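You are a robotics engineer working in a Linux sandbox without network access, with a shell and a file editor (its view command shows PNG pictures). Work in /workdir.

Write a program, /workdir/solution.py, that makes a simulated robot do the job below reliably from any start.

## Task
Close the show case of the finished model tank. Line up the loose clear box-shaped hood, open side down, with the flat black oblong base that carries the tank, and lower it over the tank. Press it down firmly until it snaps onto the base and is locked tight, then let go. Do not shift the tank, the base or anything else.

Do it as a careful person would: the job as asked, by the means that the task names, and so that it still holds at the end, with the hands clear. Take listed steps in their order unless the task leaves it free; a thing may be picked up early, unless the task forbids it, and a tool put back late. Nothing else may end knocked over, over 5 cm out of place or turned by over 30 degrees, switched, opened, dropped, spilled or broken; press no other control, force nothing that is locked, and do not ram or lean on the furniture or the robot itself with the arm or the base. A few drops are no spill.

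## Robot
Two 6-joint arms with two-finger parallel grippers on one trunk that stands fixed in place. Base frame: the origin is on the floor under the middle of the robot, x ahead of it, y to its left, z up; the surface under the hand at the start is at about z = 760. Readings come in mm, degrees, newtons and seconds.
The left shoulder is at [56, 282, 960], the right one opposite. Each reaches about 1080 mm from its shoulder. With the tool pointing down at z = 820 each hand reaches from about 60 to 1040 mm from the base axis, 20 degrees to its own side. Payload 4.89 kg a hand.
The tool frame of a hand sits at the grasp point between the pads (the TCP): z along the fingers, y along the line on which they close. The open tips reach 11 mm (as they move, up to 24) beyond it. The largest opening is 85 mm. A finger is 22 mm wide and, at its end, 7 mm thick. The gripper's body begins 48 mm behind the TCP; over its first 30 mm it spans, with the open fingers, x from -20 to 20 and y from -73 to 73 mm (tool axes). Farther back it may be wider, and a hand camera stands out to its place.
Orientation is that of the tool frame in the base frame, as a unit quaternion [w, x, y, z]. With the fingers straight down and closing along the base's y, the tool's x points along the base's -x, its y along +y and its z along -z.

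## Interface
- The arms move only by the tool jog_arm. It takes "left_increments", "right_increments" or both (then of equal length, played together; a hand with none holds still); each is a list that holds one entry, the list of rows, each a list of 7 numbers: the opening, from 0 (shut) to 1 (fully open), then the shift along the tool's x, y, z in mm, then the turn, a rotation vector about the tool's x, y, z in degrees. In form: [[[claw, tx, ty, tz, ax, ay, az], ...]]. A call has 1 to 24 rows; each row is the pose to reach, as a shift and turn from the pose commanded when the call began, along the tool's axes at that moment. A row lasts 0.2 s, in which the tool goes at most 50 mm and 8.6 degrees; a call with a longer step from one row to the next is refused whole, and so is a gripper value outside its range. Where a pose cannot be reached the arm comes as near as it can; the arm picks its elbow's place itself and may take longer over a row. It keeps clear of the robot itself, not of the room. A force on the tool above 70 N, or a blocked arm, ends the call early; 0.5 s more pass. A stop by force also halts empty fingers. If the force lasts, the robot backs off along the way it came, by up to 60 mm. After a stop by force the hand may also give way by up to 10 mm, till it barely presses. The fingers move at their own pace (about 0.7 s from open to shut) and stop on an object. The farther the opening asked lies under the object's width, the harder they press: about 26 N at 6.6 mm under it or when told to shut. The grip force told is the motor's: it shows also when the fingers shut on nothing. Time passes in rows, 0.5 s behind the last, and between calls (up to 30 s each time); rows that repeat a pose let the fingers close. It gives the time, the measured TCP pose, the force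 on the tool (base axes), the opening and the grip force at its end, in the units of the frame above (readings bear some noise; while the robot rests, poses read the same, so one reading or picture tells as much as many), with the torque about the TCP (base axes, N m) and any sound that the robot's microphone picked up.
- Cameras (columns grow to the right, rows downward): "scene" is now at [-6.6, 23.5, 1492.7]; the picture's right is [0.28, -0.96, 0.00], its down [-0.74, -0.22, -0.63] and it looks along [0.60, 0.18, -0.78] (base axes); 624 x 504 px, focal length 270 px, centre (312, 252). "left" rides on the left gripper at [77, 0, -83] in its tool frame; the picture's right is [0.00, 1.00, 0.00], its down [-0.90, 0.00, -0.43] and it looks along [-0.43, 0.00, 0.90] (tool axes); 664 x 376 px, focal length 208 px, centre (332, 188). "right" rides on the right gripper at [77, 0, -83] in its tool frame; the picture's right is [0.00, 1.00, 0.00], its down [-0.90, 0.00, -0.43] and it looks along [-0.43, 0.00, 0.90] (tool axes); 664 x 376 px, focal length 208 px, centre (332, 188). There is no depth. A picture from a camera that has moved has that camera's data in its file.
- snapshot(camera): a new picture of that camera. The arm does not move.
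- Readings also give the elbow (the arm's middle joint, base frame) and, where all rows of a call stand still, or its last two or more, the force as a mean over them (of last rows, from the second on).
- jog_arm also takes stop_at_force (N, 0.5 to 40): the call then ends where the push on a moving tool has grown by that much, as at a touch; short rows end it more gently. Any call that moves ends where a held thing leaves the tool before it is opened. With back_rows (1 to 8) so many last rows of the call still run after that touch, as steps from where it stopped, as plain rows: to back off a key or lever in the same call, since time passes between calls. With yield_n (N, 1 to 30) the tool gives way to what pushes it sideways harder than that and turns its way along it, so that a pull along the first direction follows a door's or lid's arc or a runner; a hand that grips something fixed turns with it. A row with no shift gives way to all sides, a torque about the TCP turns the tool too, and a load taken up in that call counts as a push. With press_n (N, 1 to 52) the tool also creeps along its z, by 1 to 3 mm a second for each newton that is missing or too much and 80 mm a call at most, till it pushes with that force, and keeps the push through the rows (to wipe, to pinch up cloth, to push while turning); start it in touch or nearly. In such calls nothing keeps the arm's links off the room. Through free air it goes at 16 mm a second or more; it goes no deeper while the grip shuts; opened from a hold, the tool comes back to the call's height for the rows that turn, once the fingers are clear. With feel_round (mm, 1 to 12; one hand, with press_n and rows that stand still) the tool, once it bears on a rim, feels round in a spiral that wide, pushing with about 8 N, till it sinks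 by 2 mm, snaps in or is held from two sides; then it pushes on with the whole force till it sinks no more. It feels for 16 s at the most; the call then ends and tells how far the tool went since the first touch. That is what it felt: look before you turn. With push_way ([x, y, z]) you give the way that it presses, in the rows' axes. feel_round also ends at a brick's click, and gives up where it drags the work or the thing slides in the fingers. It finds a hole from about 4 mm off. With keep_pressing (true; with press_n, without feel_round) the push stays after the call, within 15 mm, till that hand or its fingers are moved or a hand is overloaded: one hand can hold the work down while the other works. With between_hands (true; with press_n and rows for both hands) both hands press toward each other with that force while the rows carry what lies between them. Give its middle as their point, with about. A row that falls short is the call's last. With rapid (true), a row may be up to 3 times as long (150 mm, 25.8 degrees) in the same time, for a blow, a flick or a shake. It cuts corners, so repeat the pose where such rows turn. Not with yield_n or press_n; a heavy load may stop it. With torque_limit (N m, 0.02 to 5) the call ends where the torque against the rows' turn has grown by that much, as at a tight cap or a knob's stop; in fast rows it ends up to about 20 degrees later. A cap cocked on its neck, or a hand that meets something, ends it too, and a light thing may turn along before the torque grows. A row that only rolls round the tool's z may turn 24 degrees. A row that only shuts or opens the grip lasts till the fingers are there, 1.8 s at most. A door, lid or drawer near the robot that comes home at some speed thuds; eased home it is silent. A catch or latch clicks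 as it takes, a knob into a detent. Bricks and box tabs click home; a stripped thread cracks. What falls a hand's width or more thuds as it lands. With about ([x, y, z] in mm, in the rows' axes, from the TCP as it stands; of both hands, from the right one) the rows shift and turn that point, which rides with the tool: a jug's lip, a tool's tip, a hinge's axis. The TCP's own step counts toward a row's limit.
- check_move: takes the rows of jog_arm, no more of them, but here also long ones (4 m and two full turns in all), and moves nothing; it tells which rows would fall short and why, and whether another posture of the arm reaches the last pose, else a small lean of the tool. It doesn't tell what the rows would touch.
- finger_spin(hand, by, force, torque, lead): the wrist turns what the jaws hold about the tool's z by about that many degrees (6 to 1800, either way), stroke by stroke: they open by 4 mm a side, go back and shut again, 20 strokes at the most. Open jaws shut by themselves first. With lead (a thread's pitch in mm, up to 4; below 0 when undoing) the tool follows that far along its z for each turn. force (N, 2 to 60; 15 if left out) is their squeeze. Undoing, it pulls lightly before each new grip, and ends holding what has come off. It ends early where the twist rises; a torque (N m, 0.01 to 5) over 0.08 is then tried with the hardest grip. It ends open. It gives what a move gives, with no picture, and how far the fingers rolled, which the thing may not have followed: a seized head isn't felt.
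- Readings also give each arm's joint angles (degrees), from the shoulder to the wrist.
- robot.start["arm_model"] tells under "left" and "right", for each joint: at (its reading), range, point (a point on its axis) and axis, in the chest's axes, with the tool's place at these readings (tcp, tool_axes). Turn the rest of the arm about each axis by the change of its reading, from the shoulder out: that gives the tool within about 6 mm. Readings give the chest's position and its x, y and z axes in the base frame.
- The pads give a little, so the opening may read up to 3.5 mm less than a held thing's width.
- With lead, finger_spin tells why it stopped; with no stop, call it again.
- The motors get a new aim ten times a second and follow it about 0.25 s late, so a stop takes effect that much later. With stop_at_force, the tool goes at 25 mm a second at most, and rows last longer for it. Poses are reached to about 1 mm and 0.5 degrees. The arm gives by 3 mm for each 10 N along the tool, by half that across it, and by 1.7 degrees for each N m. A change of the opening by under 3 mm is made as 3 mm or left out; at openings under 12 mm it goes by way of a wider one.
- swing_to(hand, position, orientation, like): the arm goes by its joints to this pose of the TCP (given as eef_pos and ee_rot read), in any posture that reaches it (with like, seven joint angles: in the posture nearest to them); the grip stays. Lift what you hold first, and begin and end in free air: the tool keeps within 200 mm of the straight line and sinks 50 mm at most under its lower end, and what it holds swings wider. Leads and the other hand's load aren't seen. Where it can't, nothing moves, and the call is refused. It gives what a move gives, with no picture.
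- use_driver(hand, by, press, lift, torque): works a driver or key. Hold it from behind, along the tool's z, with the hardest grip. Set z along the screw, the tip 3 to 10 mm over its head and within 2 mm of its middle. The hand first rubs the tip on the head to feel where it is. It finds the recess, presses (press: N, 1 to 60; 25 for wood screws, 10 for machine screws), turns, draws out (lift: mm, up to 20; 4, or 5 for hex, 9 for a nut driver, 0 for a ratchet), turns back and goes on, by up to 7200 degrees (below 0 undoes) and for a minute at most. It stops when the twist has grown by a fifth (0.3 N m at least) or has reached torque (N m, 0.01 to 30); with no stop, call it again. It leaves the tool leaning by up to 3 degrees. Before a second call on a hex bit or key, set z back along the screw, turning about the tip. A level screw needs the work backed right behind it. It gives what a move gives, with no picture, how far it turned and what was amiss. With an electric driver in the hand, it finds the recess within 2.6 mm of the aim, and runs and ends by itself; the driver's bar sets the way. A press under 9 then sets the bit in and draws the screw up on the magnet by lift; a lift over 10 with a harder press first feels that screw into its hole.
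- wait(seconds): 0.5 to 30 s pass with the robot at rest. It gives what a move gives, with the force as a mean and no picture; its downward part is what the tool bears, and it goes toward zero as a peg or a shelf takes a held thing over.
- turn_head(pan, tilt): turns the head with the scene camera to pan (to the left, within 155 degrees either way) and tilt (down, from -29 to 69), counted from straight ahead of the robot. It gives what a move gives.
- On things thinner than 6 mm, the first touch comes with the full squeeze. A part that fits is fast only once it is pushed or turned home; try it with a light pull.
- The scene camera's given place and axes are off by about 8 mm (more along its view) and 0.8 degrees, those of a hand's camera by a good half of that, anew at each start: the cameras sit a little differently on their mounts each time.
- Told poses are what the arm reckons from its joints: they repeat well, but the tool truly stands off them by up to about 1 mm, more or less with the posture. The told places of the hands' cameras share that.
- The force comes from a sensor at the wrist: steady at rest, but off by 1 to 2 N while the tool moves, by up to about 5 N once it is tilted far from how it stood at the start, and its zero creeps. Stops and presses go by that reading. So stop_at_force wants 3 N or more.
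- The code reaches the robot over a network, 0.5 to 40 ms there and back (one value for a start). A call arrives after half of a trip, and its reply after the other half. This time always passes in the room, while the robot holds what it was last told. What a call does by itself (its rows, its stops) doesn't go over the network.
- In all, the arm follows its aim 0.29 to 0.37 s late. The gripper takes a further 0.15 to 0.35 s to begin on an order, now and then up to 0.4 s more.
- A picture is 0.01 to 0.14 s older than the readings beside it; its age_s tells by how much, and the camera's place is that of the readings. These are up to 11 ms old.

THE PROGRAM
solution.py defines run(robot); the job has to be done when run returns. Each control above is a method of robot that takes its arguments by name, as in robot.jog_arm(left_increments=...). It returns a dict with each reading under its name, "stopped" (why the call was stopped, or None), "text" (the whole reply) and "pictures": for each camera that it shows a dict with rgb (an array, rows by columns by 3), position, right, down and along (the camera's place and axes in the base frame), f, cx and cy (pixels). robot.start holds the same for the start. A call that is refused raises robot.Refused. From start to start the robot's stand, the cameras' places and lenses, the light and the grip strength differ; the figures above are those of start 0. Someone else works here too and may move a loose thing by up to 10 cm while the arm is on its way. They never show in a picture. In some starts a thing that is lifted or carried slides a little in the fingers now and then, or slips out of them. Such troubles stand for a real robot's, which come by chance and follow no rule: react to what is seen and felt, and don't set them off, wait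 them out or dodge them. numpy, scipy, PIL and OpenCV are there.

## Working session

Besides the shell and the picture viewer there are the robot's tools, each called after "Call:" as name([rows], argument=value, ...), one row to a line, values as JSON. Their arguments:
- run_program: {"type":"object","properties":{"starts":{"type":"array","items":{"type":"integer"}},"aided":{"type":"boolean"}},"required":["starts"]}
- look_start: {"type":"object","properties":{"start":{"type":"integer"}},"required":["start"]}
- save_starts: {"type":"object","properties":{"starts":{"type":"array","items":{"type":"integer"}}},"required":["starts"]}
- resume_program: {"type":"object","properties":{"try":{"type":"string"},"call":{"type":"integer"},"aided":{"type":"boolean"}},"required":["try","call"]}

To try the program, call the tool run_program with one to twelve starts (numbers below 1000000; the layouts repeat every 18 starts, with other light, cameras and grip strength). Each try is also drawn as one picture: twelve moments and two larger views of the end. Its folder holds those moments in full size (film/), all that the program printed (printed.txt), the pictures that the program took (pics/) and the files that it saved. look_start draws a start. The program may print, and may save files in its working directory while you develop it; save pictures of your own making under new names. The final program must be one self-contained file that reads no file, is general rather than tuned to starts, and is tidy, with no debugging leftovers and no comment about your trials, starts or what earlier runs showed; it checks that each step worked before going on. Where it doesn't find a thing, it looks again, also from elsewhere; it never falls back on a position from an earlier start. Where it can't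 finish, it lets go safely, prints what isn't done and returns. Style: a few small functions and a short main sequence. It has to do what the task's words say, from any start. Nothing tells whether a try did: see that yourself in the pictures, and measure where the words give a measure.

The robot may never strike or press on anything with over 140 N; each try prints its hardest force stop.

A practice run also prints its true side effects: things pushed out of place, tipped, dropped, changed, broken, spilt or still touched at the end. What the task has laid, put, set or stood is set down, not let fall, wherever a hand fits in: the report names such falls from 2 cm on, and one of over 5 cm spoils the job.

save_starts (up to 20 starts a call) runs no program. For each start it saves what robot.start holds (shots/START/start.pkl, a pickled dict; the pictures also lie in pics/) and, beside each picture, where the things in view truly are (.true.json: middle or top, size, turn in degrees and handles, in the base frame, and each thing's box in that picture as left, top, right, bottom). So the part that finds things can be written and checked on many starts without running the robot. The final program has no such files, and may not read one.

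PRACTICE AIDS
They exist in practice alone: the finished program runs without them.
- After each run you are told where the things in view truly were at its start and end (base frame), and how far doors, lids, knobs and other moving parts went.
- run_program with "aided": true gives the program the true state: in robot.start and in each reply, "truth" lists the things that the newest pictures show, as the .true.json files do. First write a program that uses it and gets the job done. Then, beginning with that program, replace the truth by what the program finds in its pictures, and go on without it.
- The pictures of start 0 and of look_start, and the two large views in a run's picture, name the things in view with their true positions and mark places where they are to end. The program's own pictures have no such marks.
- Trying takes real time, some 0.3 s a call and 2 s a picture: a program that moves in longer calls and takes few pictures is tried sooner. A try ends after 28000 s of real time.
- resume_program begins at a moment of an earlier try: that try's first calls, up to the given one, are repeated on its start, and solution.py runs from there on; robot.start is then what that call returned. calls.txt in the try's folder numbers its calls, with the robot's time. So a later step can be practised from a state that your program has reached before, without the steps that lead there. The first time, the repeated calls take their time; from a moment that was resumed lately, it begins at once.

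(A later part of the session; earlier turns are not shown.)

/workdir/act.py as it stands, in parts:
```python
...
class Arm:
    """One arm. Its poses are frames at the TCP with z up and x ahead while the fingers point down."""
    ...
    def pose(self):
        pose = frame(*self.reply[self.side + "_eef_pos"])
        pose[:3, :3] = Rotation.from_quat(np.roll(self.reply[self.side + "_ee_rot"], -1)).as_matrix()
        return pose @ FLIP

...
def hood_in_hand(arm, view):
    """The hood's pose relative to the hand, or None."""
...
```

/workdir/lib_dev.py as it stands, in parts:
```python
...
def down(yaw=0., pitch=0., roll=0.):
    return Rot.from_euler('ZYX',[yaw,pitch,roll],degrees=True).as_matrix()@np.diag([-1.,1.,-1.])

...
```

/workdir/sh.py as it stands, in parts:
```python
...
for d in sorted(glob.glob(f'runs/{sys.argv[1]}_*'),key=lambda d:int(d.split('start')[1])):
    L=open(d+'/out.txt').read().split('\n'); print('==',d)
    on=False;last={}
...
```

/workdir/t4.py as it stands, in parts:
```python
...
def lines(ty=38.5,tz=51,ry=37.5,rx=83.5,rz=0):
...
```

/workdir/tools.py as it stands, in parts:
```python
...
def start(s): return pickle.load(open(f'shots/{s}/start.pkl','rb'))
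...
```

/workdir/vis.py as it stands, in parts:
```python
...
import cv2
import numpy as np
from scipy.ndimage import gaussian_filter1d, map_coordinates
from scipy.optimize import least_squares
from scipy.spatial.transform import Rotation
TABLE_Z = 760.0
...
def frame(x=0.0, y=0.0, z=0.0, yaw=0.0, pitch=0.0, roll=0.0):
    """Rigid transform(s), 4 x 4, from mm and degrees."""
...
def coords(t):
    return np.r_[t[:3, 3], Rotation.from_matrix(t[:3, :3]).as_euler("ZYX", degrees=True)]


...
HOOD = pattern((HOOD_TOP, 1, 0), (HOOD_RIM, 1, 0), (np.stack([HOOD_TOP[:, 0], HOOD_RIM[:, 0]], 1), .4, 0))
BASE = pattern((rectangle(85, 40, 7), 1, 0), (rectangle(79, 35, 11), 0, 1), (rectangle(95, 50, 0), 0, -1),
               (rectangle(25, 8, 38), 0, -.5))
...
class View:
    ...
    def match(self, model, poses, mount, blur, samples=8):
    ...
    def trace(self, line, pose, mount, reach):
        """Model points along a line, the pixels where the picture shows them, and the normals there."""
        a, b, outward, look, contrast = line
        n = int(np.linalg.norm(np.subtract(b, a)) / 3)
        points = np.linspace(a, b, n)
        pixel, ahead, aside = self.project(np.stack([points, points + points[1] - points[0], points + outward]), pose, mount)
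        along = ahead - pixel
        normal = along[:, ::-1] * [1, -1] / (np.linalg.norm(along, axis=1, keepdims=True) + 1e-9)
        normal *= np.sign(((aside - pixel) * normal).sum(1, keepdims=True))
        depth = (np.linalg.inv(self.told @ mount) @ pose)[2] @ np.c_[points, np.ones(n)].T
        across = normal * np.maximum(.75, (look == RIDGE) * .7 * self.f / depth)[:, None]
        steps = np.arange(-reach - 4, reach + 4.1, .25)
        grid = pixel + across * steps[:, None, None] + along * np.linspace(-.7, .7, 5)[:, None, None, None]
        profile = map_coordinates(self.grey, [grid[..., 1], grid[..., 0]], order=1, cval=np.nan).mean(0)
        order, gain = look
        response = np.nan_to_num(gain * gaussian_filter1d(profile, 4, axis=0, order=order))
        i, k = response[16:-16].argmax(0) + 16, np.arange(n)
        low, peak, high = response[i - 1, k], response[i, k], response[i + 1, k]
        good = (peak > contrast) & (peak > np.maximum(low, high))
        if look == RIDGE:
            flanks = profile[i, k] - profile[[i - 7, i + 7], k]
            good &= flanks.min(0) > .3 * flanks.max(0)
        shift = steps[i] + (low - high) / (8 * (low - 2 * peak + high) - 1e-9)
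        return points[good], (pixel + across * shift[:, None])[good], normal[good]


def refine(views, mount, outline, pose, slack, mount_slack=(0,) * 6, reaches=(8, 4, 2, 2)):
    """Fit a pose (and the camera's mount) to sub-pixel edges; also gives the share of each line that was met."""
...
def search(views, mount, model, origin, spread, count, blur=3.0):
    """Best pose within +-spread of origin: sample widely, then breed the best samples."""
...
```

```bash
cd /workdir && python - <<'E'
import json,glob
f=glob.glob('shots/0/pics/*scene*.true.json')+glob.glob('shots/0/*scene*.true.json')
t=json.load(open(f[0])); t=t if isinstance(t,list) else t.get('things',t)
for e in t:
    if any(k in e['name'] for k in('brush','tape','stamp','tally','show case','bag')): print({k:e[k] for k in e if k in('name','centre','size','yaw')})
E
```

```text
{'name': 'show case', 'centre': [880.0, 80.0, 766.0], 'size': [80.0, 170.0, 12.0], 'yaw': 90.0}
{'name': 'dusting brush', 'centre': [738.0, 205.0, 765.0], 'size': [225.0, 9.0, 10.0], 'yaw': 94.0}
{'name': 'inspection stamp', 'centre': [590.0, -150.0, 794.0], 'size': [50.0, 25.0, 69.0], 'yaw': 98.0}
{'name': 'masking tape', 'centre': [605.0, 165.0, 772.0], 'size': [112.0, 112.0, 25.0], 'yaw': 110.0}
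{'name': 'nearly empty bag of model parts', 'centre': [875.0, 196.0, 765.0]}
{'name': 'show case hood', 'centre': [720.0, -50.0, 786.0], 'size': [79.0, 169.0, 52.0], 'yaw': 90.0}
{'name': 'tally counter', 'centre': [573.0, 40.0, 782.0], 'size': [70.0, 55.0, 45.0], 'yaw': 90.0}
```

```bash
cd /workdir && cat > t10.py <<'E'
import pickle,time,sys,glob
from vis import *
np.set_printoptions(precision=1,suppress=True,linewidth=200)
for s in (1,6,13,3,2,0):
    d=f'runs/013_start{s}'
    L=pickle.load(open(d+'/log.pkl','rb')); mount,base,g=pickle.load(open(d+'/cal.pkl','rb'))
    V=[View(e['pictures']['left']) for e in L[-6:]]
    T=[(t['centre'],t['yaw'],t['tilt']) for t in L[-5]['truth'] if t['name']=='show case hood']
    print(s,T)
    show=lambda n,p,sc,t:print('  ',n,coords(p@frame(z=26)),round(sc,2),round(time.time()-t,1))
    t=time.time();p,sc=search(V[:2],mount,HOOD,g,[130,130,2,90,0,0],60000);show('planar',p,sc,t)
    for k in range(3):
        t=time.time();p,sc=search(V[:2],mount,HOOD,g@frame(z=12),[90,90,14,40,18,12],200000);show('6dof',p,sc,t)
E
python t10.py
```

```text
1 [([689.0, -21.0, 792.0], 108.0, 9)]
   planar [687.3 -18.4 787.8  17.6   0.    0. ] 0.55 1.1
   6dof [685.4 -19.8 794.4  18.2  -1.1   8.3] 0.71 2.6
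   6dof [685.4 -19.8 794.4  18.2  -1.1   8.3] 0.71 2.9
   6dof [685.4 -19.9 794.5  18.2  -0.9   8.4] 0.71 3.2
6 [([718.0, 62.0, 792.0], 81.0, 9)]
   planar [718.3  58.1 787.3 -10.8   0.    0. ] 0.5 1.3
   6dof [716.3  61.6 791.5  -9.2  -2.9   7.7] 0.65 2.5
   6dof [716.3  61.6 791.5  -9.2  -2.7   7.7] 0.65 2.6
   6dof [716.4  61.6 791.3  -9.3  -2.9   7.9] 0.65 2.7
13 [([775.0, 134.0, 798.0], 89.0, 3)]
   planar [784.2 133.2 786.8  -0.4   0.    0. ] 0.6 0.9
   6dof [774.8 134.3 793.5  -0.8  -2.9  -3.1] 0.77 2.3
   6dof [775.2 134.1 792.7  -0.7  -3.3  -3.1] 0.77 1.7
   6dof [775.  134.2 793.2  -0.8  -3.   -3.1] 0.77 2.5
3 [([747.0, -40.0, 799.0], -78.0, 90)]
   planar [808.5  75.8 783.5   2.    0.    0. ] 0.39 1.0
   6dof [824.2  73.1 793.4  -2.9 -14.7  12. ] 0.5 2.1
   6dof [824.3  73.1 792.9  -3.  -14.8  12. ] 0.5 2.1
   6dof [824.7  73.3 792.3  -3.  -14.8  12. ] 0.5 2.1
2 [([718.0, -16.0, 786.0], -100.0, 180)]
   planar [715.9 -14.4 786.8 -10.    0.    0. ] 0.52 0.9
   6dof [772.6 128.9 790.3  -0.7 -17.8   3.9] 0.57 3.0
   6dof [772.6 128.9 790.5  -0.7 -17.6   4.1] 0.57 3.4
   6dof [772.6 128.8 790.3  -0.8 -17.8   4. ] 0.57 3.4
0 [([838.0, 4.0, 799.0], -98.0, 90)]
   planar [884.8  79.1 785.9   0.6   0.    0. ] 0.46 1.4
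   6dof [875.3  79.5 781.4   1.5  10.6   3.3] 0.58 3.3
   6dof [875.2  79.5 781.4   1.5  10.6   3.4] 0.58 3.1
   6dof [875.3  79.5 781.4   1.6  10.7   3.2] 0.58 3.2
```

```bash
cd /workdir && grep -h -E "# (near|close)" runs/012_*/out.txt runs/013_*/out.txt runs/01[01]_*/out.txt | awk '{printf "%s:%s ",$2,$NF}'; echo; cat > t11.py <<'E'
import pickle,re,glob
from vis import *
exec(open('act.py').read())
np.set_printoptions(precision=2,suppress=True,linewidth=200)
def note(*a): pass
def nums(s): return [float(x) for x in s.replace('[',' ').replace(']',' ').split()]
for d in sorted(glob.glob('runs/012_*')+glob.glob('runs/010_*')+glob.glob('runs/008_*')):
    L=pickle.load(open(d+'/log.pkl','rb')); lines=open(d+'/out.txt').read().split('\n')
    base=None;out=[]
    for i,l in enumerate(lines):
        if '# base [' in l: mount=frame(*nums(re.findall(r'\[[^\]]*\]',l)[1]))
        if '# base again' in l: base=frame(*nums(re.findall(r'\[[^\]]*\]',l)[0]))
        m=re.match(r'\d+ pic (\d+)',l)
        if m and base is not None:
            e=L[int(m.group(1))]
            a=Arm.__new__(Arm); a.side='left'; a.reply=e['last']; a.mount=mount
            if a.width>82 or a.pose[2,3]>838: continue
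            g=hood_in_hand(a,View(e['pictures']['left']))
            T=[t['centre'][2] for t in e.get('truth',[]) if t['name']=='show case hood']
            out.append((None if g is None else (np.linalg.inv(base@frame(z=8))@a.pose@g@frame([-85,85]))[:,2,3],T))
    print(d,*out)
E
python t11.py
```

```text
near:0.67 close:0.71 near:0.74 close:0.71 near:0.74 close:0.72 near:0.73 close:0.69 near:0.74 close:0.72 near:0.76 close:0.78 near:0.7 close:0.74 near:0.74 close:0.72 near:0.74 close:0.77 near:0.68 close:0.71 near:0.73 close:0.74 near:0.74 close:0.68 near:0.74 close:0.73 near:0.75 close:0.69 near:0.69 close:0.68 near:0.75 close:0.77 near:0.71 close:0.71 near:0.74 close:0.77 near:0.75 close:0.78 near:0.73 close:0.73 near:0.69 close:0.68 near:0.74 close:0.77 near:0.74 close:0.73 near:0.69 close:0.69 
runs/008_start14 (array([3.61, 4.09]), [798.0]) (array([3.63, 2.45]), [797.0]) (array([0.02, 0.88]), [794.0])
runs/008_start3 (array([3.82, 4.28]), [798.0]) (array([5.16, 4.9 ]), [799.0]) (array([-0.01,  0.7 ]), [794.0])
runs/008_start8 (array([0.51, 0.68]), [794.0])
runs/010_start14 (array([0.53, 0.7 ]), [794.0])
runs/010_start15 (array([0.72, 0.33]), [794.0])
runs/010_start16 (array([0.81, 0.37]), [794.0])
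runs/010_start3 (array([4.45, 0.26]), [796.0]) (array([0.51, 0.69]), [794.0])
runs/012_start18 (array([-0.01,  0.95]), [])
runs/012_start19 (array([0.36, 0.45]), [])
runs/012_start20 (array([0.78, 1.01]), [])
runs/012_start21 (array([0.07, 0.61]), [])
runs/012_start22 (array([0.79, 1.14]), [])
runs/012_start23 (array([0.54, 0.55]), [])
runs/012_start24 (array([0.1 , 0.44]), [])
runs/012_start25 (array([0.39, 0.7 ]), [])
runs/012_start26 (array([0.83, 1.26]), [])
```

```bash
cd /workdir && cp act.py act_v2.py && sed -i '/^import itertools/d' vis.py && cat > act.py <<'E'


FLIP = np.diag([-1.0, 1.0, -1.0, 1.0])
OPEN, GRIP = 1.0, 0.8
GRIP_Z, SEAT_Z, CARRY_Z = 33.0, 8.0, 80.0
CORNER = frame(-82.5, 37.5)
PARK = frame(480, -450, 1080)
LOOKOUTS = [(frame(600, 30, 1080, 0, 15), frame(680, 130, 1020, 0, 5)),
            (frame(620, -70, 1020, 0, 5), frame(720, 30, 1000, 0, 0)),
            (frame(560, 200, 1060, 0, 5), frame(740, 240, 1000, 0, 0))]


class Unfinished(Exception):
    """A step did not work."""


class Dropped(Exception):
    """The hood has left the fingers."""


class Arm:
    """One arm. Its poses are frames at the TCP with z up and x ahead while the fingers point down."""

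    def __init__(self, robot, side):
        self.robot, self.side, self.reply = robot, side, robot.start
        self.aim, self.claw, self.mount = self.pose, OPEN, np.eye(4)
        self.grip = None      # pose of the held hood relative to the hand
        self.source = None    # where it was taken from
        self.locked = False   # whether it has snapped on

    @property
    def pose(self):
        pose = frame(*self.reply[self.side + "_eef_pos"])
        pose[:3, :3] = Rotation.from_quat(np.roll(self.reply[self.side + "_ee_rot"], -1)).as_matrix()
        return pose @ FLIP

    @property
    def width(self):
        return self.reply[self.side + "_gripper_width"]

    def move(self, target=None, step=40.0, hold=1, **guard):
        """Go in a straight line, step mm a row; tells whether the move ran to its end."""
        target = self.aim if target is None else target
        change = FLIP @ inv(self.aim) @ target @ FLIP
        shift, turn = change[:3, 3], Rotation.from_matrix(change[:3, :3]).as_rotvec(degrees=True)
        count = int(min(max(norm(shift) / step, norm(turn) / 8) + 1, 24 - hold))
        rows = [[self.claw, *(np.r_[shift, turn] * min(k / count, 1)).tolist()] for k in range(1, count + hold + 1)]
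        self.reply = self.robot.jog_arm(**{self.side + "_increments": [rows]}, **guard)
        stopped, self.aim = self.reply["stopped"] or "", target.copy()
        self.locked |= "snap" in (self.reply.get("heard") or "")
        if "press_n" in guard or "row's line" in stopped:
            self.aim[2, 3] = self.pose[2, 3]
        elif stopped:
            self.aim = self.pose
        if self.grip is not None and (self.width < 75 or "left the tool" in stopped):
            self.grip = None
            raise Dropped
        return not stopped

    def fingers(self, claw):
        self.claw, self.grip = claw, None
        self.move(hold=3)

    def withdraw(self):
        self.fingers(OPEN)
        self.move(self.aim @ frame(z=70), 25)

    def look(self, target=None):
        if target is not None:
            self.move(target)
        return View(self.robot.snapshot(camera=self.side)["pictures"][self.side])


def survey(arm, model, least):
    """Yield sightings of a thing standing anywhere on the bench, each from other lookouts."""
    for stations in LOOKOUTS:
        views = [arm.look(station) for station in stations]
        pose, score = search(views, arm.mount, model, frame(720, 50, TABLE_Z), [280, 350, 6, 90, 0, 0], 150000)
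        note('survey', coords(pose), score)
        if score > least:
            yield frame(z=TABLE_Z - pose[2, 3]) @ pose


def find_base(arm):
    """Measure the base from several sides, which also tells how the camera sits on the hand."""
    for base in survey(arm, BASE, .65):
        stations = frame(-90, 0, 230, 0, 10), frame(-40, 0, 155), frame(-10, 0, 100, 45), frame(-10, 0, 100, -45)
        views = [arm.look(base @ station) for station in stations]
        base, mount, met = refine(views, np.eye(4), base_outline, base, [10, 10, 2, 3, 0, 0],
                                  [5, 5, 5, .5, .5, .5], (20, 10, 4, 2))
        note('base', coords(base), coords(mount), met)
        if met.min() > .55:
            arm.mount = mount
            return base
    raise Unfinished("the base was not found")


def hood_near(arm, place):
    """The hood near a place on the bench, standing flat or else leaning on something, or None."""
    views = [arm.look(place @ frame(-40, y, 190)) for y in (50, -30)]
    hood, score = search(views, arm.mount, HOOD, place, [130, 130, 1, 90, 0, 0], 60000)
    note('near', coords(hood), score)
    if score < .64:
        hood, score = search(views, arm.mount, HOOD, place @ frame(z=12), [90, 90, 14, 40, 18, 12], 200000)
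        note('leaning', coords(hood), score)
    return hood if score > .6 else None


def hood_in_hand(arm, view):
    """The hood's pose relative to the hand, or None."""
    rough, score = search([view], arm.mount, HOOD, arm.pose @ frame(z=-GRIP_Z - 11), [20, 1, 22, 0, 15, 0], 20000)
    fits = [refine([view], arm.mount, hood_outline, rough @ frame(x), [5, 1, 5, .5, 5, .2]) for x in (0, -4, 4)]
    hood, _, met = max(fits, key=lambda fit: fit[2].sum())
    note('in hand', coords(inv(arm.pose) @ hood), score, met, 'world', coords(hood))
    return inv(arm.pose) @ hood if score > .45 and met[4:].max() > .25 else None


def grasp(arm, hood):
    """Take the hood by its long walls, if a last close look shows it in its place."""
    lean = 4 * (hood[2, 2] < 1 - 1e-9)
    view = arm.look(hood @ frame(z=80))
    hood, score = search([view], arm.mount, HOOD, hood, [8, 8, 1 + lean, 5, lean, lean], 6000, 2)
    note('close', coords(hood), score)
    if score < .55:
        return False
    arm.move(hood @ frame(z=70))
    arm.move(hood @ frame(z=GRIP_Z), 3, stop_at_force=5)
    if (inv(hood) @ arm.pose)[2, 3] < GRIP_Z + 6:
        arm.fingers(GRIP)
        grip = hood_in_hand(arm, arm.look()) if 75 < arm.width < 82 else None
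        if grip is not None and abs(grip[0, 3]) < 10:
            arm.grip, arm.source = grip, hood
            return True
    arm.withdraw()
    return False


def pick_up(arm, place, table):
    """Find the hood, first at the place where it was last known to be, and take it."""
    sightings = survey(arm, HOOD, .56)
    for _ in range(6):
        place = next(sightings, None) if place is None else place
        if place is None:
            break
        hood = hood_near(arm, frame(*place[:2, 3], table))
        if hood is not None and grasp(arm, hood):
            return
        place = hood
    raise Unfinished("the hood was not found or could not be taken")


def lift(arm, table):
    arm.move(frame(z=max(0, table + CARRY_Z - (arm.pose @ arm.grip)[2, 3])) @ arm.aim, 30, hold=0)


def line_up(arm, base):
    """Bring the hood in over the base lengthwise, then measure both of them in one picture."""
    for back in (6, 6, 20, 35):
        lift(arm, base[2, 3])
        height = CARRY_Z - arm.grip[2, 3]
        if abs((inv(base) @ arm.pose)[1, 3]) > 12:
            arm.move(base @ frame(-180, 0, height), hold=0)
        view = arm.look(base @ frame(-back, 0, height))
        grip = hood_in_hand(arm, view)
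        seen, score = search([view], arm.mount, BASE, base, [110, 110, 0, 45, 0, 0], 20000)
        seen, _, met = refine([view], arm.mount, base_outline, seen, [3, 3, 0, 2, 0, 0])
        note('base again', coords(seen), score, met)
        if score < .65:
            continue
        moved, base = abs(coords(inv(base) @ seen)).max(), seen
        if grip is not None:
            arm.grip = grip
            if moved < 8 and np.sort(met)[1] > .4:
                return base
    raise Unfinished("the hood could not be lined up with the base")


def lower(arm, seat, draw):
    """Hook a corner of the hood over the base's step, draw it in and tip it level; false if it meets something."""
    def hand(inward, height, tilt):
        tipped = CORNER @ frame(pitch=-.4 * tilt, roll=-tilt) @ inv(CORNER)
        return seat @ frame(inward, -inward, height) @ tipped @ inv(arm.grip)

    arm.move(hand(-2, CARRY_Z - SEAT_Z - 18, 2.5), 20)
    if not arm.move(hand(-2, 2, 2.5), 4, stop_at_force=4):
        return False
    arm.move(hand(draw, 2, 2.5))
    arm.move(hand(draw + .5, 2, 0))
    return True


def press(arm, seat):
    """Press harder and harder until the hood snaps on; with no snap heard, see whether its rim is down."""
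    for force in (4, 8, 12, 16, 20, 25):
        arm.move(hold=4, press_n=force)
        note('touch', coords(inv(seat) @ arm.pose @ arm.grip)) if force == 4 else None
        if arm.locked and force >= 20:
            break
    arm.move(hold=6, press_n=1)
    if not arm.locked:
        grip = hood_in_hand(arm, arm.look())
        arm.locked = grip is not None and (inv(seat) @ arm.pose @ grip @ frame([-85, 85]))[:, 2, 3].max() < 2


def set_down(arm):
    """Put a held hood back where it came from, and take the hand away."""
    if arm.grip is not None and not arm.locked:
        hand, arm.grip = arm.source @ inv(arm.grip), None
        top = hand[2, 3] + CARRY_Z
        arm.move(frame(z=max(0, top - arm.aim[2, 3])) @ arm.aim, 25)
        arm.move(frame(z=CARRY_Z) @ hand, 25)
        arm.move(frame(z=-6) @ hand, 4, stop_at_force=4)
    arm.withdraw()


def close_case(arm):
    """Fit the hood, drawing it a little farther in at each new attempt; gives its seat on the base."""
    base, place = find_base(arm), arm.source
    for draw in (.8, .8, 1.2, 1.2, 1.7, 1.7):
        try:
            if arm.grip is None:
                pick_up(arm, place, base[2, 3])
            base = line_up(arm, base)
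            if lower(arm, base @ frame(z=SEAT_Z), draw):
                press(arm, base @ frame(z=SEAT_Z))
        except Dropped:
            note('dropped')
            place = arm.pose
            arm.withdraw()
        if arm.locked:
            return base @ frame(z=SEAT_Z)
    raise Unfinished("the hood did not snap on")


def run(robot):
    arm = Arm(robot, "left")
    Arm(robot, "right").move(PARK)
    for _ in range(3):
        try:
            seat = close_case(arm)
            arm.withdraw()
            _, score = search([arm.look()], arm.mount, HOOD, seat, [6, 6, 3, 3, 2, 0], 3000, 1.5)
            note('final', score)
            if score < .65:
                print("Not confirmed: the hood was pressed home, but is not seen on the base.")
            return
        except (Unfinished, robot.Refused) as error:
            reason = str(error)
            note('setback', reason)
            set_down(arm)
        if arm.locked:
            return
    print(f"Not done: the show case is still open, as {reason}.")
E
python - <<'E'
s=open('/workdir/vis.py').read()
s=s.replace("np.linalg.inv(","inv(").replace("np.linalg.norm(","norm(").replace("import numpy as np\n","import numpy as np\nfrom numpy.linalg import inv, norm\n")
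open('/workdir/vis.py','w').write(s)
E
cat > exp.py <<'E'

_DROPS = [[-170, -110, -55], [-140, -80, -30], [-95, -65, -6], [-125, -42, -20]]
_line_up = line_up
_todo = None
def line_up(arm, base):
    global _todo
    if _todo is None:
        _todo = list(_DROPS[int(round(arm.robot.start['left_eef_pos'][0] * 10)) % 4])
    if _todo:
        x = _todo.pop(0)
        lift(arm, base[2, 3])
        height = CARRY_Z - arm.grip[2, 3]
        arm.move(base @ frame(-180, 0, height), hold=0)
        arm.move(base @ frame(x, 0, height), hold=0)
        note('DROP', x)
        arm.fingers(OPEN)
        raise Dropped
    return _line_up(arm, base)
E
cat vis.py act.py exp.py harness.py > solution.py; python - <<'E'
import pickle,glob
for d in sorted(glob.glob('/workdir/shots/*/start.pkl'),key=lambda s:int(s.split('/')[3])):
    s=pickle.load(open(d,'rb')); print(d.split('/')[3],int(round(s['left_eef_pos'][0]*10))%4,end=' | ')
E
python -m pyflakes solution.py 2>&1 | head
```

```text
0 0 | 1 0 | 2 3 | 3 1 | 4 1 | 5 1 | 6 2 | 7 2 | 8 1 | 9 2 | 10 2 | 11 1 | 12 3 | 13 3 | 14 1 | 15 2 | 16 0 | 17 2 | 
python3.13: No module named pyflakes
```

Call:
run_program(starts=[0,3,7,2], aided=true)

```text
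start 0: the program ran to its end; ended at 159 s after 111 calls; force stops 0; side effects: none; picture: runs/014_start0/film.png
truly, at the start (base frame, mm): show case middle [880.0, 80.0, 766.0], turned 90.0 degrees; dusting brush middle [738.0, 205.0, 765.0], turned 94.0 degrees; model turret middle [615.0, 283.0, 773.0], turned 91.0 degrees; inspection stamp middle [590.0, -150.0, 794.0], turned 98.0 degrees; model turret middle [615.0, 336.0, 773.0], turned 92.0 degrees; grey turret tray middle [615.0, 335.0, 768.0], turned 90.0 degrees; masking tape middle [605.0, 165.0, 772.0], turned 110.0 degrees; model turret middle [615.0, 388.0, 773.0], turned 92.0 degrees; model tank hull middle [859.0, 310.0, 771.0], turned 88.0 degrees; count button middle [568.0, 25.0, 807.0], slid to -0.0 (shut 0.0, open 5.0); ink pad middle [625.0, -250.0, 768.0], turned 90.0 degrees; model tank hull middle [864.0, 364.0, 771.0], turned 87.0 degrees; zero button middle [568.0, 60.0, 807.0], slid to -0.0 (shut 0.0, open 4.0); nearly empty bag of model parts middle [875.0, 196.0, 765.0]; show case hood middle [720.0, -50.0, 786.0], turned 90.0 degrees; tally counter middle [573.0, 40.0, 782.0], turned 90.0 degrees
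truly, at the end (base frame, mm): show case middle [881.0, 80.0, 766.0], turned 90.0 degrees; show case hood middle [752.0, 90.0, 803.0], turned 81.0 degrees; dusting brush middle [738.0, 205.0, 765.0], turned 94.0 degrees; model tank hull middle [859.0, 310.0, 771.0], turned 88.0 degrees; model turret middle [615.0, 283.0, 773.0], turned 91.0 degrees; masking tape middle [605.0, 165.0, 772.0], turned 110.0 degrees; nearly empty bag of model parts middle [875.0, 196.0, 765.0]; model turret middle [896.0, 80.0, 796.0], turned 90.0 degrees; grey turret tray middle [615.0, 335.0, 768.0], turned 90.0 degrees; model tank hull middle [864.0, 364.0, 771.0], turned 87.0 degrees; model turret middle [615.0, 336.0, 773.0], turned 92.0 degrees; finished model tank middle [866.0, 80.0, 783.0], turned 90.0 degrees; zero button middle [568.0, 60.0, 807.0], slid to -0.0 (shut 0.0, open 4.0); model turret middle [615.0, 388.0, 773.0], turned 92.0 degrees; count button middle [568.0, 25.0, 807.0], slid to -0.0 (shut 0.0, open 5.0); tally counter middle [573.0, 40.0, 782.0], turned 90.0 degrees
truly, parts that move: count button slides from 0 (shut) to 5 (open) mm: -0 at the start, -0 to -0 on the way, -0 at the end; zero button slides from 0 (shut) to 4 (open) mm: -0 at the start, -0 to -0 on the way, -0 at the end; bench scale tare button slides from 0 (shut) to 2 (open) mm: -0 at the start, -0 to -0 on the way, -0 at the end
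Not done: the show case is still open, as the base was not found.

start 3: the program ran to its end; ended at 147 s after 103 calls; force stops 0; side effects: none; picture: runs/014_start3/film.png
truly, at the start (base frame, mm): show case middle [830.0, 80.0, 766.0], turned 90.0 degrees; model turret middle [565.0, 283.0, 773.0], turned 91.0 degrees; masking tape middle [555.0, 165.0, 772.0], turned 110.0 degrees; model turret middle [565.0, 336.0, 773.0], turned 92.0 degrees; dusting brush middle [688.0, 205.0, 765.0], turned 94.0 degrees; grey turret tray middle [565.0, 335.0, 768.0], turned 90.0 degrees; model turret middle [565.0, 388.0, 773.0], turned 92.0 degrees; zero button middle [518.0, 60.0, 807.0], slid to -0.0 (shut 0.0, open 4.0); inspection stamp middle [540.0, -150.0, 794.0], turned 98.0 degrees; count button middle [518.0, 25.0, 807.0], slid to -0.0 (shut 0.0, open 5.0); tally counter middle [523.0, 40.0, 782.0], turned 90.0 degrees; model tank hull middle [809.0, 310.0, 771.0], turned 88.0 degrees; ink pad middle [575.0, -250.0, 768.0], turned 90.0 degrees; show case hood middle [670.0, -50.0, 786.0], turned 90.0 degrees; nearly empty bag of model parts middle [825.0, 196.0, 765.0]; model tank hull middle [814.0, 364.0, 771.0], turned 87.0 degrees
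truly, at the end (base frame, mm): show case middle [830.0, 80.0, 766.0], turned 90.0 degrees; show case hood middle [717.0, 106.0, 806.0], turned 70.0 degrees; model turret middle [810.0, 94.0, 796.0], turned 86.0 degrees; dusting brush middle [688.0, 206.0, 765.0], turned 94.0 degrees; model tank hull middle [809.0, 310.0, 771.0], turned 88.0 degrees; nearly empty bag of model parts middle [825.0, 196.0, 765.0]; finished model tank middle [780.0, 96.0, 783.0], turned 86.0 degrees; model tank hull middle [814.0, 364.0, 771.0], turned 87.0 degrees; masking tape middle [555.0, 165.0, 772.0], turned 110.0 degrees; model turret middle [565.0, 283.0, 773.0], turned 91.0 degrees; grey turret tray middle [565.0, 335.0, 768.0], turned 90.0 degrees; model turret middle [565.0, 336.0, 773.0], turned 92.0 degrees; model turret middle [565.0, 388.0, 773.0], turned 92.0 degrees; zero button middle [518.0, 60.0, 807.0], slid to -0.0 (shut 0.0, open 4.0); ink pad middle [575.0, -250.0, 768.0], turned 90.0 degrees; model tank hull middle [804.0, 499.0, 771.0], turned 85.0 degrees
truly, parts that move: zero button slides from 0 (shut) to 4 (open) mm: -0 at the start, -0 to -0 on the way, -0 at the end; count button slides from 0 (shut) to 5 (open) mm: -0 at the start, -0 to -0 on the way, -0 at the end; bench scale tare button slides from 0 (shut) to 2 (open) mm: -0 at the start, -0 to -0 on the way, -0 at the end
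Not done: the show case is still open, as the base was not found.

start 7: the program ran to its end; ended at 157 s after 111 calls; force stops 0; side effects: none; picture: runs/014_start7/film.png
truly, at the start (base frame, mm): show case middle [830.0, 80.0, 766.0], turned 90.0 degrees; inspection stamp middle [540.0, -150.0, 794.0], turned 98.0 degrees; show case hood middle [670.0, -50.0, 786.0], turned 90.0 degrees; ink pad middle [575.0, -250.0, 768.0], turned 90.0 degrees; bench scale middle [815.0, -225.0, 769.0], turned 93.0 degrees; model turret middle [565.0, 283.0, 773.0], turned 91.0 degrees; count button middle [518.0, 25.0, 807.0], slid to -0.0 (shut 0.0, open 5.0); masking tape middle [555.0, 165.0, 772.0], turned 110.0 degrees; model turret middle [565.0, 336.0, 773.0], turned 92.0 degrees; zero button middle [518.0, 60.0, 807.0], slid to -0.0 (shut 0.0, open 4.0); grey turret tray middle [565.0, 335.0, 768.0], turned 90.0 degrees; tally counter middle [523.0, 40.0, 782.0], turned 90.0 degrees; bench scale tare button middle [898.0, -166.0, 779.0], slid to -0.0 (shut 0.0, open 2.0); dusting brush middle [688.0, 205.0, 765.0], turned 94.0 degrees; model turret middle [565.0, 388.0, 773.0], turned 92.0 degrees; model turret middle [845.0, 80.0, 796.0], turned 90.0 degrees
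truly, at the end (base frame, mm): show case middle [830.0, 80.0, 766.0], turned 90.0 degrees; show case hood middle [766.0, 132.0, 806.0], turned 110.0 degrees; dusting brush middle [698.0, 213.0, 764.0], turned 93.0 degrees; model tank hull middle [809.0, 310.0, 771.0], turned 88.0 degrees; nearly empty bag of model parts middle [849.0, 221.0, 765.0]; model turret middle [846.0, 80.0, 796.0], turned 90.0 degrees; model tank hull middle [814.0, 364.0, 771.0], turned 87.0 degrees; finished model tank middle [815.0, 80.0, 783.0], turned 90.0 degrees; masking tape middle [555.0, 165.0, 772.0], turned 110.0 degrees; model turret middle [565.0, 283.0, 773.0], turned 91.0 degrees; grey turret tray middle [565.0, 335.0, 768.0], turned 90.0 degrees; model turret middle [565.0, 336.0, 773.0], turned 92.0 degrees; model turret middle [565.0, 388.0, 773.0], turned 92.0 degrees; zero button middle [518.0, 60.0, 807.0], slid to -0.0 (shut 0.0, open 4.0); ink pad middle [575.0, -250.0, 768.0], turned 90.0 degrees; model tank hull middle [804.0, 499.0, 771.0], turned 85.0 degrees
truly, parts that move: count button slides from 0 (shut) to 5 (open) mm: -0 at the start, -0 to -0 on the way, -0 at the end; zero button slides from 0 (shut) to 4 (open) mm: -0 at the start, -0 to -0 on the way, -0 at the end; bench scale tare button slides from 0 (shut) to 2 (open) mm: -0 at the start, -0 to -0 on the way, -0 at the end
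Not done: the show case is still open, as the hood was not found or could not be taken.

start 2: the program ran to its end; ended at 275 s after 191 calls; force stops 0; side effects: none; picture: runs/014_start2/film.png
truly, at the start (base frame, mm): show case middle [780.0, 130.0, 766.0], turned 90.0 degrees; model turret middle [515.0, 333.0, 773.0], turned 91.0 degrees; model turret middle [515.0, 386.0, 773.0], turned 92.0 degrees; inspection stamp middle [490.0, -100.0, 794.0], turned 98.0 degrees; ink pad middle [525.0, -200.0, 768.0], turned 90.0 degrees; show case hood middle [620.0, 0.0, 786.0], turned 90.0 degrees; grey turret tray middle [515.0, 385.0, 768.0], turned 90.0 degrees; model turret middle [515.0, 438.0, 773.0], turned 92.0 degrees; masking tape middle [505.0, 215.0, 772.0], turned 110.0 degrees; dusting brush middle [638.0, 255.0, 765.0], turned 94.0 degrees; bench scale middle [765.0, -175.0, 769.0], turned 93.0 degrees; zero button middle [468.0, 110.0, 807.0], slid to -0.0 (shut 0.0, open 4.0); count button middle [468.0, 75.0, 807.0], slid to -0.0 (shut 0.0, open 5.0); tally counter middle [473.0, 90.0, 782.0], turned 90.0 degrees; model tank hull middle [759.0, 360.0, 771.0], turned 88.0 degrees; bench scale tare button middle [848.0, -116.0, 779.0], slid to -0.0 (shut 0.0, open 2.0)
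truly, at the end (base frame, mm): show case middle [799.0, 120.0, 766.0], turned 88.0 degrees; show case hood middle [789.0, 109.0, 831.0], turned -89.0 degrees; model turret middle [825.0, 106.0, 796.0], turned 89.0 degrees; nearly empty bag of model parts middle [777.0, 248.0, 767.0]; finished model tank middle [795.0, 107.0, 783.0], turned 89.0 degrees; dusting brush middle [638.0, 255.0, 765.0], turned 94.0 degrees; model tank hull middle [759.0, 360.0, 771.0], turned 88.0 degrees; model tank hull middle [764.0, 414.0, 771.0], turned 87.0 degrees; masking tape middle [505.0, 215.0, 772.0], turned 110.0 degrees; zero button middle [468.0, 110.0, 807.0], slid to -0.0 (shut 0.0, open 4.0); model turret middle [515.0, 333.0, 773.0], turned 91.0 degrees; count button middle [468.0, 75.0, 807.0], slid to -0.0 (shut 0.0, open 5.0); grey turret tray middle [515.0, 385.0, 768.0], turned 90.0 degrees; ink pad middle [525.0, -200.0, 768.0], turned 90.0 degrees; tally counter middle [473.0, 90.0, 782.0], turned 90.0 degrees; model turret middle [515.0, 386.0, 773.0], turned 92.0 degrees
truly, parts that move: zero button slides from 0 (shut) to 4 (open) mm: -0 at the start, -0 to -0 on the way, -0 at the end; count button slides from 0 (shut) to 5 (open) mm: -0 at the start, -0 to -0 on the way, -0 at the end; bench scale tare button slides from 0 (shut) to 2 (open) mm: -0 at the start, -0 to -0 on the way, -0 at the end
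Not done: the show case is still open, as the base was not found.
```

```bash
cd /workdir && for s in 0 3 7 2; do echo == $s; grep -E "DROP|T show case hood|T finished|# (near|leaning|close|survey|setback|base \[)|stopped" runs/014_start$s/out.txt | awk '/T show case hood/{h=$0;next} /T finished/{t=$0;next} {if(h!=""){print h; h=""} if(t!=""){print t;t=""} print}' | sed -E 's/ +/ /g' | cut -c1-110 | head -34; done
```

```text
== 0
 T show case hood ([720.0, -50.0, 786.0], 90.0, 0)
 T finished model tank ([865.0, 80.0, 783.0], 90.0, 0)
 # survey [884.4 78.58 757.19 0.03 0. 0. ] 0.89
 # base [878.97 78.88 757.07 0.09 0. 0. ] [ 0.25 -2.23 1.85 -0.14 -0.08 0.33] [0.99 0.99 0.99 0.99]
 # survey [716.61 -49.56 760.65 -0.17 0. 0. ] 0.63
 # near [718.53 -50.83 756.92 0.09 0. 0. ] 0.69
 # close [718.77 -50.51 756.73 0.16 0. 0. ] 0.69
 T show case hood ([710.0, 79.0, 865.0], 90.0, 0)
 # DROP -170
 T show case hood ([714.0, 90.0, 792.0], 109.0, 4)
 # near [712.26 87.97 757.97 18.73 0. 0. ] 0.44
 # leaning [716.65 88.55 760.86 18.95 -6.87 -4.03] 0.62
 # close [717.89 89.64 760.94 18.85 -5.19 -1.84] 0.73
 T show case hood ([769.0, 79.0, 865.0], 91.0, 2)
 # DROP -110
 T show case hood ([779.0, 73.0, 809.0], 81.0, 15)
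 T finished model tank ([866.0, 80.0, 783.0], 90.0, 0)
 # near [880.93 77.38 758.07 -0.32 0. 0. ] 0.4
 # leaning [786.33 71.34 779.69 -10.31 -15.41 3.26] 0.55
 # survey [876.02 78.35 766. 0.94 0. 0. ] 0.47
 # survey [630.21 287.46 764.17 -5.35 0. 0. ] 0.38
 # survey [848.23 195.38 754. -88.81 0. 0. ] 0.4
 # setback the hood was not found or could not be taken
 # survey [877.76 79.28 757.06 0.16 0. 0. ] 0.74
 T show case hood ([752.0, 90.0, 803.0], 81.0, 12)
 # base [879.33 78.79 759.96 0.07 0. 0. ] [-0.25 -0.86 -0.88 -0.06 0.01 0.37] [0.89 0.5 0.79 0.59]
 # survey [877.71 78.58 755.44 0.26 0. 0. ] 0.62
 # survey [876.93 80.5 757.58 -0.58 0. 0. ] 0.56
 # setback the base was not found
 # survey [879.1 78.61 754.88 0.54 0. 0. ] 0.72
 # base [879.5 78.98 759. 0.11 0. 0. ] [-0.12 -1.51 0.29 -0.17 0.02 0.32] [0.92 0.49 0.84 0.79]
 # survey [876.25 77.77 757.57 0.23 0. 0. ] 0.62
 # survey [877.76 80.35 756.93 -0.38 0. 0. ] 0.56
 # setback the base was not found
== 3
 T show case hood ([670.0, -50.0, 786.0], 90.0, 0)
 T finished model tank ([815.0, 80.0, 783.0], 90.0, 0)
 # survey [834.13 80.06 754. 0.17 0. 0. ] 0.91
 # base [830.82 79.71 760.18 -0.05 0. 0. ] [-2.82 -1.97 -1.62 0.21 0.36 -0.15] [0.96 0.99 0.99 0.99]
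 # survey [669.61 -48.7 762.12 0.01 0. 0. ] 0.69
 # near [670.79 -49.99 759.45 -0.08 0. 0. ] 0.7
 # close [669.73 -49.69 760.29 -0.22 0. 0. ] 0.68
 T show case hood ([691.0, 80.0, 852.0], 90.0, 0)
 # DROP -140
 T show case hood ([691.0, 78.0, 803.0], 90.0, 12)
 # near [696.54 78.09 761.18 -0.86 0. 0. ] 0.44
 # leaning [697.88 77.2 774.96 -0.16 -11.75 -1.93] 0.64
 # close [697.68 78. 775.38 -0.2 -12.41 0.2 ] 0.76
 T show case hood ([750.0, 80.0, 854.0], 90.0, 0)
 # DROP -80
 T show case hood ([758.0, 72.0, 807.0], 86.0, 14)
 T finished model tank ([816.0, 80.0, 783.0], 90.0, 0)
 # near [802.35 77.65 761.18 0.49 0. 0. ] 0.45
 # leaning [765.44 71.43 779.56 -4.35 -14.02 -0.27] 0.58
 # survey [806.24 76.6 764.38 0.71 0. 0. ] 0.43
 # survey [595.92 338.68 757.17 88.79 0. 0. ] 0.38
 # survey [802.5 195.41 754. -87.95 0. 0. ] 0.39
 # setback the hood was not found or could not be taken
 # survey [832.68 80.35 758.26 -0.5 0. 0. ] 0.7
 T show case hood ([718.0, 107.0, 806.0], 72.0, 14)
 T finished model tank ([780.0, 96.0, 783.0], 86.0, 0)
 # base [831.67 79.86 761.47 -0.68 0. 0. ] [-2.09 -0.57 -3.14 0.7 0.2 0. ] [0.96 0.44 0.64 0.42]
 T show case hood ([717.0, 106.0, 806.0], 70.0, 14)
 # survey [ 749.94 -230.84 766. -87.11 0. 0. ] 0.46
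 # survey [595.5 337.47 759.27 -89.3 0. 0. ] 0.48
 # setback the base was not found
 # survey [537.21 339.53 760.16 89.19 0. 0. ] 0.58
 # survey [593.02 322.8 766. 89.83 0. 0. ] 0.44
 # survey [596.24 338.32 757.98 -89.26 0. 0. ] 0.47
== 7
 T show case hood ([670.0, -50.0, 786.0], 90.0, 0)
 T finished model tank ([815.0, 80.0, 783.0], 90.0, 0)
 # survey [831.04 73.25 754. -0.15 0. 0. ] 0.89
 # base [830.26 81.36 758.18 0.11 0. 0. ] [ 1.45 0.53 -7.11 -0.35 0.82 0.38] [0.91 0.99 0.99 0.99]
 # survey [668.95 -47.32 759.95 -0.04 0. 0. ] 0.71
 # near [670.31 -48.59 757.92 0.14 0. 0. ] 0.72
 # close [670.08 -48.27 758.23 0.34 0. 0. ] 0.72
 T show case hood ([735.0, 82.0, 866.0], 90.0, 0)
 # DROP -95
 T show case hood ([762.0, 125.0, 807.0], 110.0, 34)
 # near [804.54 83.26 757.52 0.24 0. 0. ] 0.39
 # leaning [783.15 82.52 767.57 -1.33 -14.06 -3.12] 0.44
 # survey [808.02 81.39 754. 0.11 0. 0. ] 0.4
 # survey [592.93 341.43 754. -89.22 0. 0. ] 0.36
 # survey [592.9 330.72 758.59 88.79 0. 0. ] 0.35
 # setback the hood was not found or could not be taken
 # survey [827.28 81.87 758.93 0.26 0. 0. ] 0.8
 T show case hood ([766.0, 132.0, 806.0], 110.0, 31)
 # base [830.55 81.18 754.55 0.14 0. 0. ] [ 1.49 -2.03 -3.77 -0.41 0.76 0.13] [0.85 0.72 0.73 0.99]
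 # near [788.25 -44.63 753.6 89.85 0. 0. ] 0.31
 # leaning [580.08 40.83 773.5 0.91 8.75 5.35] 0.28
 # survey [770.96 141.13 754.98 20.11 0. 0. ] 0.39
 # survey [818.77 -43.63 766. 90. 0. 0. ] 0.35
 # survey [766.96 134.14 763.47 22.6 0. 0. ] 0.39
 # setback the hood was not found or could not be taken
 # survey [828.79 81.87 755.11 0.31 0. 0. ] 0.8
 # base [830.56 81.17 757.2 -0.07 0. 0. ] [ 1.93 -0.29 -6.22 -0.23 0.66 0.26] [0.87 0.76 0.72 0.99]
 # near [788.66 -45.48 756.54 89.68 0. 0. ] 0.31
 # leaning [580.08 40.96 777. 0.75 9.17 5.51] 0.28
 # survey [771.99 141.37 757.54 19.94 0. 0. ] 0.4
 # survey [594.03 339.98 754.02 -89.14 0. 0. ] 0.37
 # survey [766.28 132.69 764.24 21.96 0. 0. ] 0.39
 # setback the hood was not found or could not be taken
== 2
 T show case hood ([620.0, 0.0, 786.0], 90.0, 0)
 T finished model tank ([765.0, 130.0, 783.0], 90.0, 0)
 # survey [778.88 133.4 763.89 0.15 0. 0. ] 0.92
 # base [779.95 130.09 760.66 0.11 0. 0. ] [ 0.77 2.51 -0.44 -0.13 -0.59 0.48] [0.94 0.99 0.99 0.99]
 # survey [619.76 0.81 761.73 -0.13 0. 0. ] 0.68
 # near [620.02 -0.14 760.61 0.17 0. 0. ] 0.76
 # close [621.07 -0.41 759.61 -0.02 0. 0. ] 0.72
 T show case hood ([653.0, 129.0, 866.0], 90.0, 0)
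 # DROP -125
 T show case hood ([657.0, 139.0, 803.0], 92.0, 12)
 T finished model tank ([767.0, 130.0, 783.0], 90.0, 0)
 # near [652.99 138.72 761.66 2.39 0. 0. ] 0.45
 # leaning [663.83 138.45 775.84 2.05 -12.77 -0.33] 0.68
 # close [663.26 138.44 776.79 2.14 -12.66 -0.44] 0.78
 T show case hood ([737.0, 129.0, 866.0], 90.0, 1)
 # DROP -42
 T show case hood ([747.0, 288.0, 789.0], -90.0, 177)
 T finished model tank ([768.0, 131.0, 783.0], 89.0, 0)
 # near [761.86 130.32 759.66 0.57 0. 0. ] 0.43
 # leaning [772.36 130.06 758.66 -0.6 11.61 -1.79] 0.58
 # survey [771.01 130.04 755.97 -0.28 0. 0. ] 0.46
 # survey [745.69 286.98 764.3 0.69 0. 0. ] 0.56
 # survey [744.5 287.61 766. 0.24 0. 0. ] 0.58
 # near [746.21 288.99 761.66 0.05 0. 0. ] 0.56
 # leaning [747.36 287.98 761.28 -0.15 -1.87 -1.97] 0.58
 # setback the hood was not found or could not be taken
 # survey [781.61 131.06 756.98 0.04 0. 0. ] 0.94
 # base [779.78 130.08 760.39 0.01 0. 0. ] [ 0.72 2.21 -0.69 -0.01 -0.59 0.52] [0.94 0.99 0.99 0.99]
 # near [787.5 130.38 761.37 -0.25 0. 0. ] 0.47
 # leaning [753.26 129.56 759.75 -1.49 17.73 -2.5 ] 0.51
 # survey [769.92 129.72 756.66 -0.09 0. 0. ] 0.45
 # survey [746.31 287.79 764.01 0.57 0. 0. ] 0.55
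 # survey [743.85 287. 766. 0.05 0. 0. ] 0.6
 # near [745.66 288.52 761.38 0.09 0. 0. ] 0.58
```

```bash
cd /workdir && cat > t12.py <<'E'
import pickle,time,re,glob
from vis import *
from multiprocessing import Pool
np.set_printoptions(precision=0,suppress=True,linewidth=200)
def nums(s): return [float(x) for x in s.replace('[',' ').replace(']',' ').split()]
cases=[]
for d in sorted(glob.glob('runs/014_*')):
    L=pickle.load(open(d+'/log.pkl','rb')); lines=open(d+'/out.txt').read().split('\n'); mount=None
    for i,l in enumerate(lines):
        if '# base [' in l and mount is None:
            b=re.findall(r'\[[^\]]*\]',l); mount=frame(*nums(b[1])); table=nums(b[0])[2]
        if 'setback' in l: break
        if 'DROP' in l:
            ids=[int(m.group(1)) for m in (re.match(r'\d+ pic (\d+)',x) for x in lines[i:]) if m][:2]
            p=np.array(L[ids[0]]['last']['left_eef_pos'])
            cases.append((d[5:]+l[8:],[L[k] for k in ids],mount,frame(p[0]+40,p[1]-50,table)))
for s in (1,6,13,3,0):
    d=f'runs/013_start{s}'
    L=pickle.load(open(d+'/log.pkl','rb')); mount,base,g=pickle.load(open(d+'/cal.pkl','rb'))
    cases.append((d[5:],L[-6:-4],mount,g))
def job(c):
    name,E,mount,g=c
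    V=[View(e['pictures']['left']) for e in E]
    T=[(t['centre'],t['yaw'],t['tilt']) for t in E[1]['truth'] if t['name']=='show case hood']
    out=f'{name} {T}'
    for sp,n in (([90,90,14,40,18,12],200000),([90,90,16,40,20,38],500000),([90,90,16,40,20,38],500000)):
        t=time.time();p,sc=search(V,mount,HOOD,g@frame(z=14),sp,n); out+=f'\n      {coords(p@frame(z=26))} {sc:.2f} {time.time()-t:.0f}s'
    return out
with Pool(4) as P: print(*P.map(job,cases),sep='\n')
E
nproc; python t12.py
```

```text
2
014_start0 -170 [([714.0, 90.0, 792.0], 109.0, 4)]
      [713.  89. 786.  19.  -7.  -4.] 0.62 5s
      [713.  89. 787.  19.  -7.  -4.] 0.62 6s
      [713.  89. 787.  19.  -7.  -4.] 0.62 7s
014_start0 -110 [([779.0, 73.0, 809.0], 81.0, 15)]
      [779.  71. 805. -10. -15.   3.] 0.55 5s
      [779.  71. 804. -10. -16.   3.] 0.55 11s
      [779.  71. 805. -10. -15.   3.] 0.55 8s
014_start2 -125 [([657.0, 139.0, 803.0], 92.0, 12)]
      [658. 138. 801.   2. -13.  -0.] 0.68 4s
      [658. 138. 801.   2. -13.  -0.] 0.68 10s
      [658. 138. 801.   2. -13.  -0.] 0.68 7s
014_start2 -42 [([747.0, 288.0, 789.0], -90.0, 177)]
      [777. 131. 786.  -1.  12.  -2.] 0.57 5s
      [778. 131. 784.  -1.  12.  -2.] 0.58 11s
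      [778. 131. 784.  -1.  12.  -2.] 0.58 8s
014_start3 -140 [([691.0, 78.0, 803.0], 90.0, 12)]
      [693.  78. 800.  -0. -12.  -2.] 0.64 4s
      [692.  78. 801.  -0. -12.  -2.] 0.64 9s
      [693.  78. 800.  -0. -12.  -2.] 0.64 10s
014_start3 -80 [([758.0, 72.0, 807.0], 86.0, 14)]
      [759.  72. 804.  -4. -14.  -0.] 0.58 4s
      [759.  72. 805.  -4. -14.   0.] 0.58 7s
      [759.  72. 805.  -4. -14.  -0.] 0.58 4s
014_start7 -95 [([762.0, 125.0, 807.0], 110.0, 34)]
      [795.  84. 784.  -0.   8.  -2.] 0.43 4s
      [762. 127. 805.  19.   1. -33.] 0.51 9s
      [763. 127. 804.  19.   1. -33.] 0.51 9s
013_start1 [([689.0, -21.0, 792.0], 108.0, 9)]
      [685. -20. 795.  18.  -1.   8.] 0.71 3s
      [686. -20. 794.  18.  -1.   8.] 0.71 10s
      [685. -20. 794.  18.  -1.   8.] 0.71 10s
013_start6 [([718.0, 62.0, 792.0], 81.0, 9)]
      [716.  62. 791.  -9.  -3.   8.] 0.65 1s
      [716.  62. 791.  -9.  -3.   8.] 0.65 5s
      [716.  62. 791.  -9.  -3.   8.] 0.65 9s
013_start13 [([775.0, 134.0, 798.0], 89.0, 3)]
      [775. 134. 793.  -1.  -3.  -3.] 0.77 3s
      [775. 134. 793.  -1.  -3.  -3.] 0.77 4s
      [775. 134. 793.  -1.  -3.  -3.] 0.77 5s
013_start3 [([747.0, -40.0, 799.0], -78.0, 90)]
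      [824.  73. 793.  -3. -15.  12.] 0.50 4s
      [828.  75. 782.  -4. -20.   9.] 0.51 5s
      [828.  74. 782.  -4. -20.   9.] 0.51 4s
013_start0 [([838.0, 4.0, 799.0], -98.0, 90)]
      [875.  79. 783.   1.  11.   3.] 0.57 4s
      [871.  78. 792.  -1. -18.   8.] 0.57 5s
      [875.  80. 781.   2.  11.   3.] 0.58 3s
```

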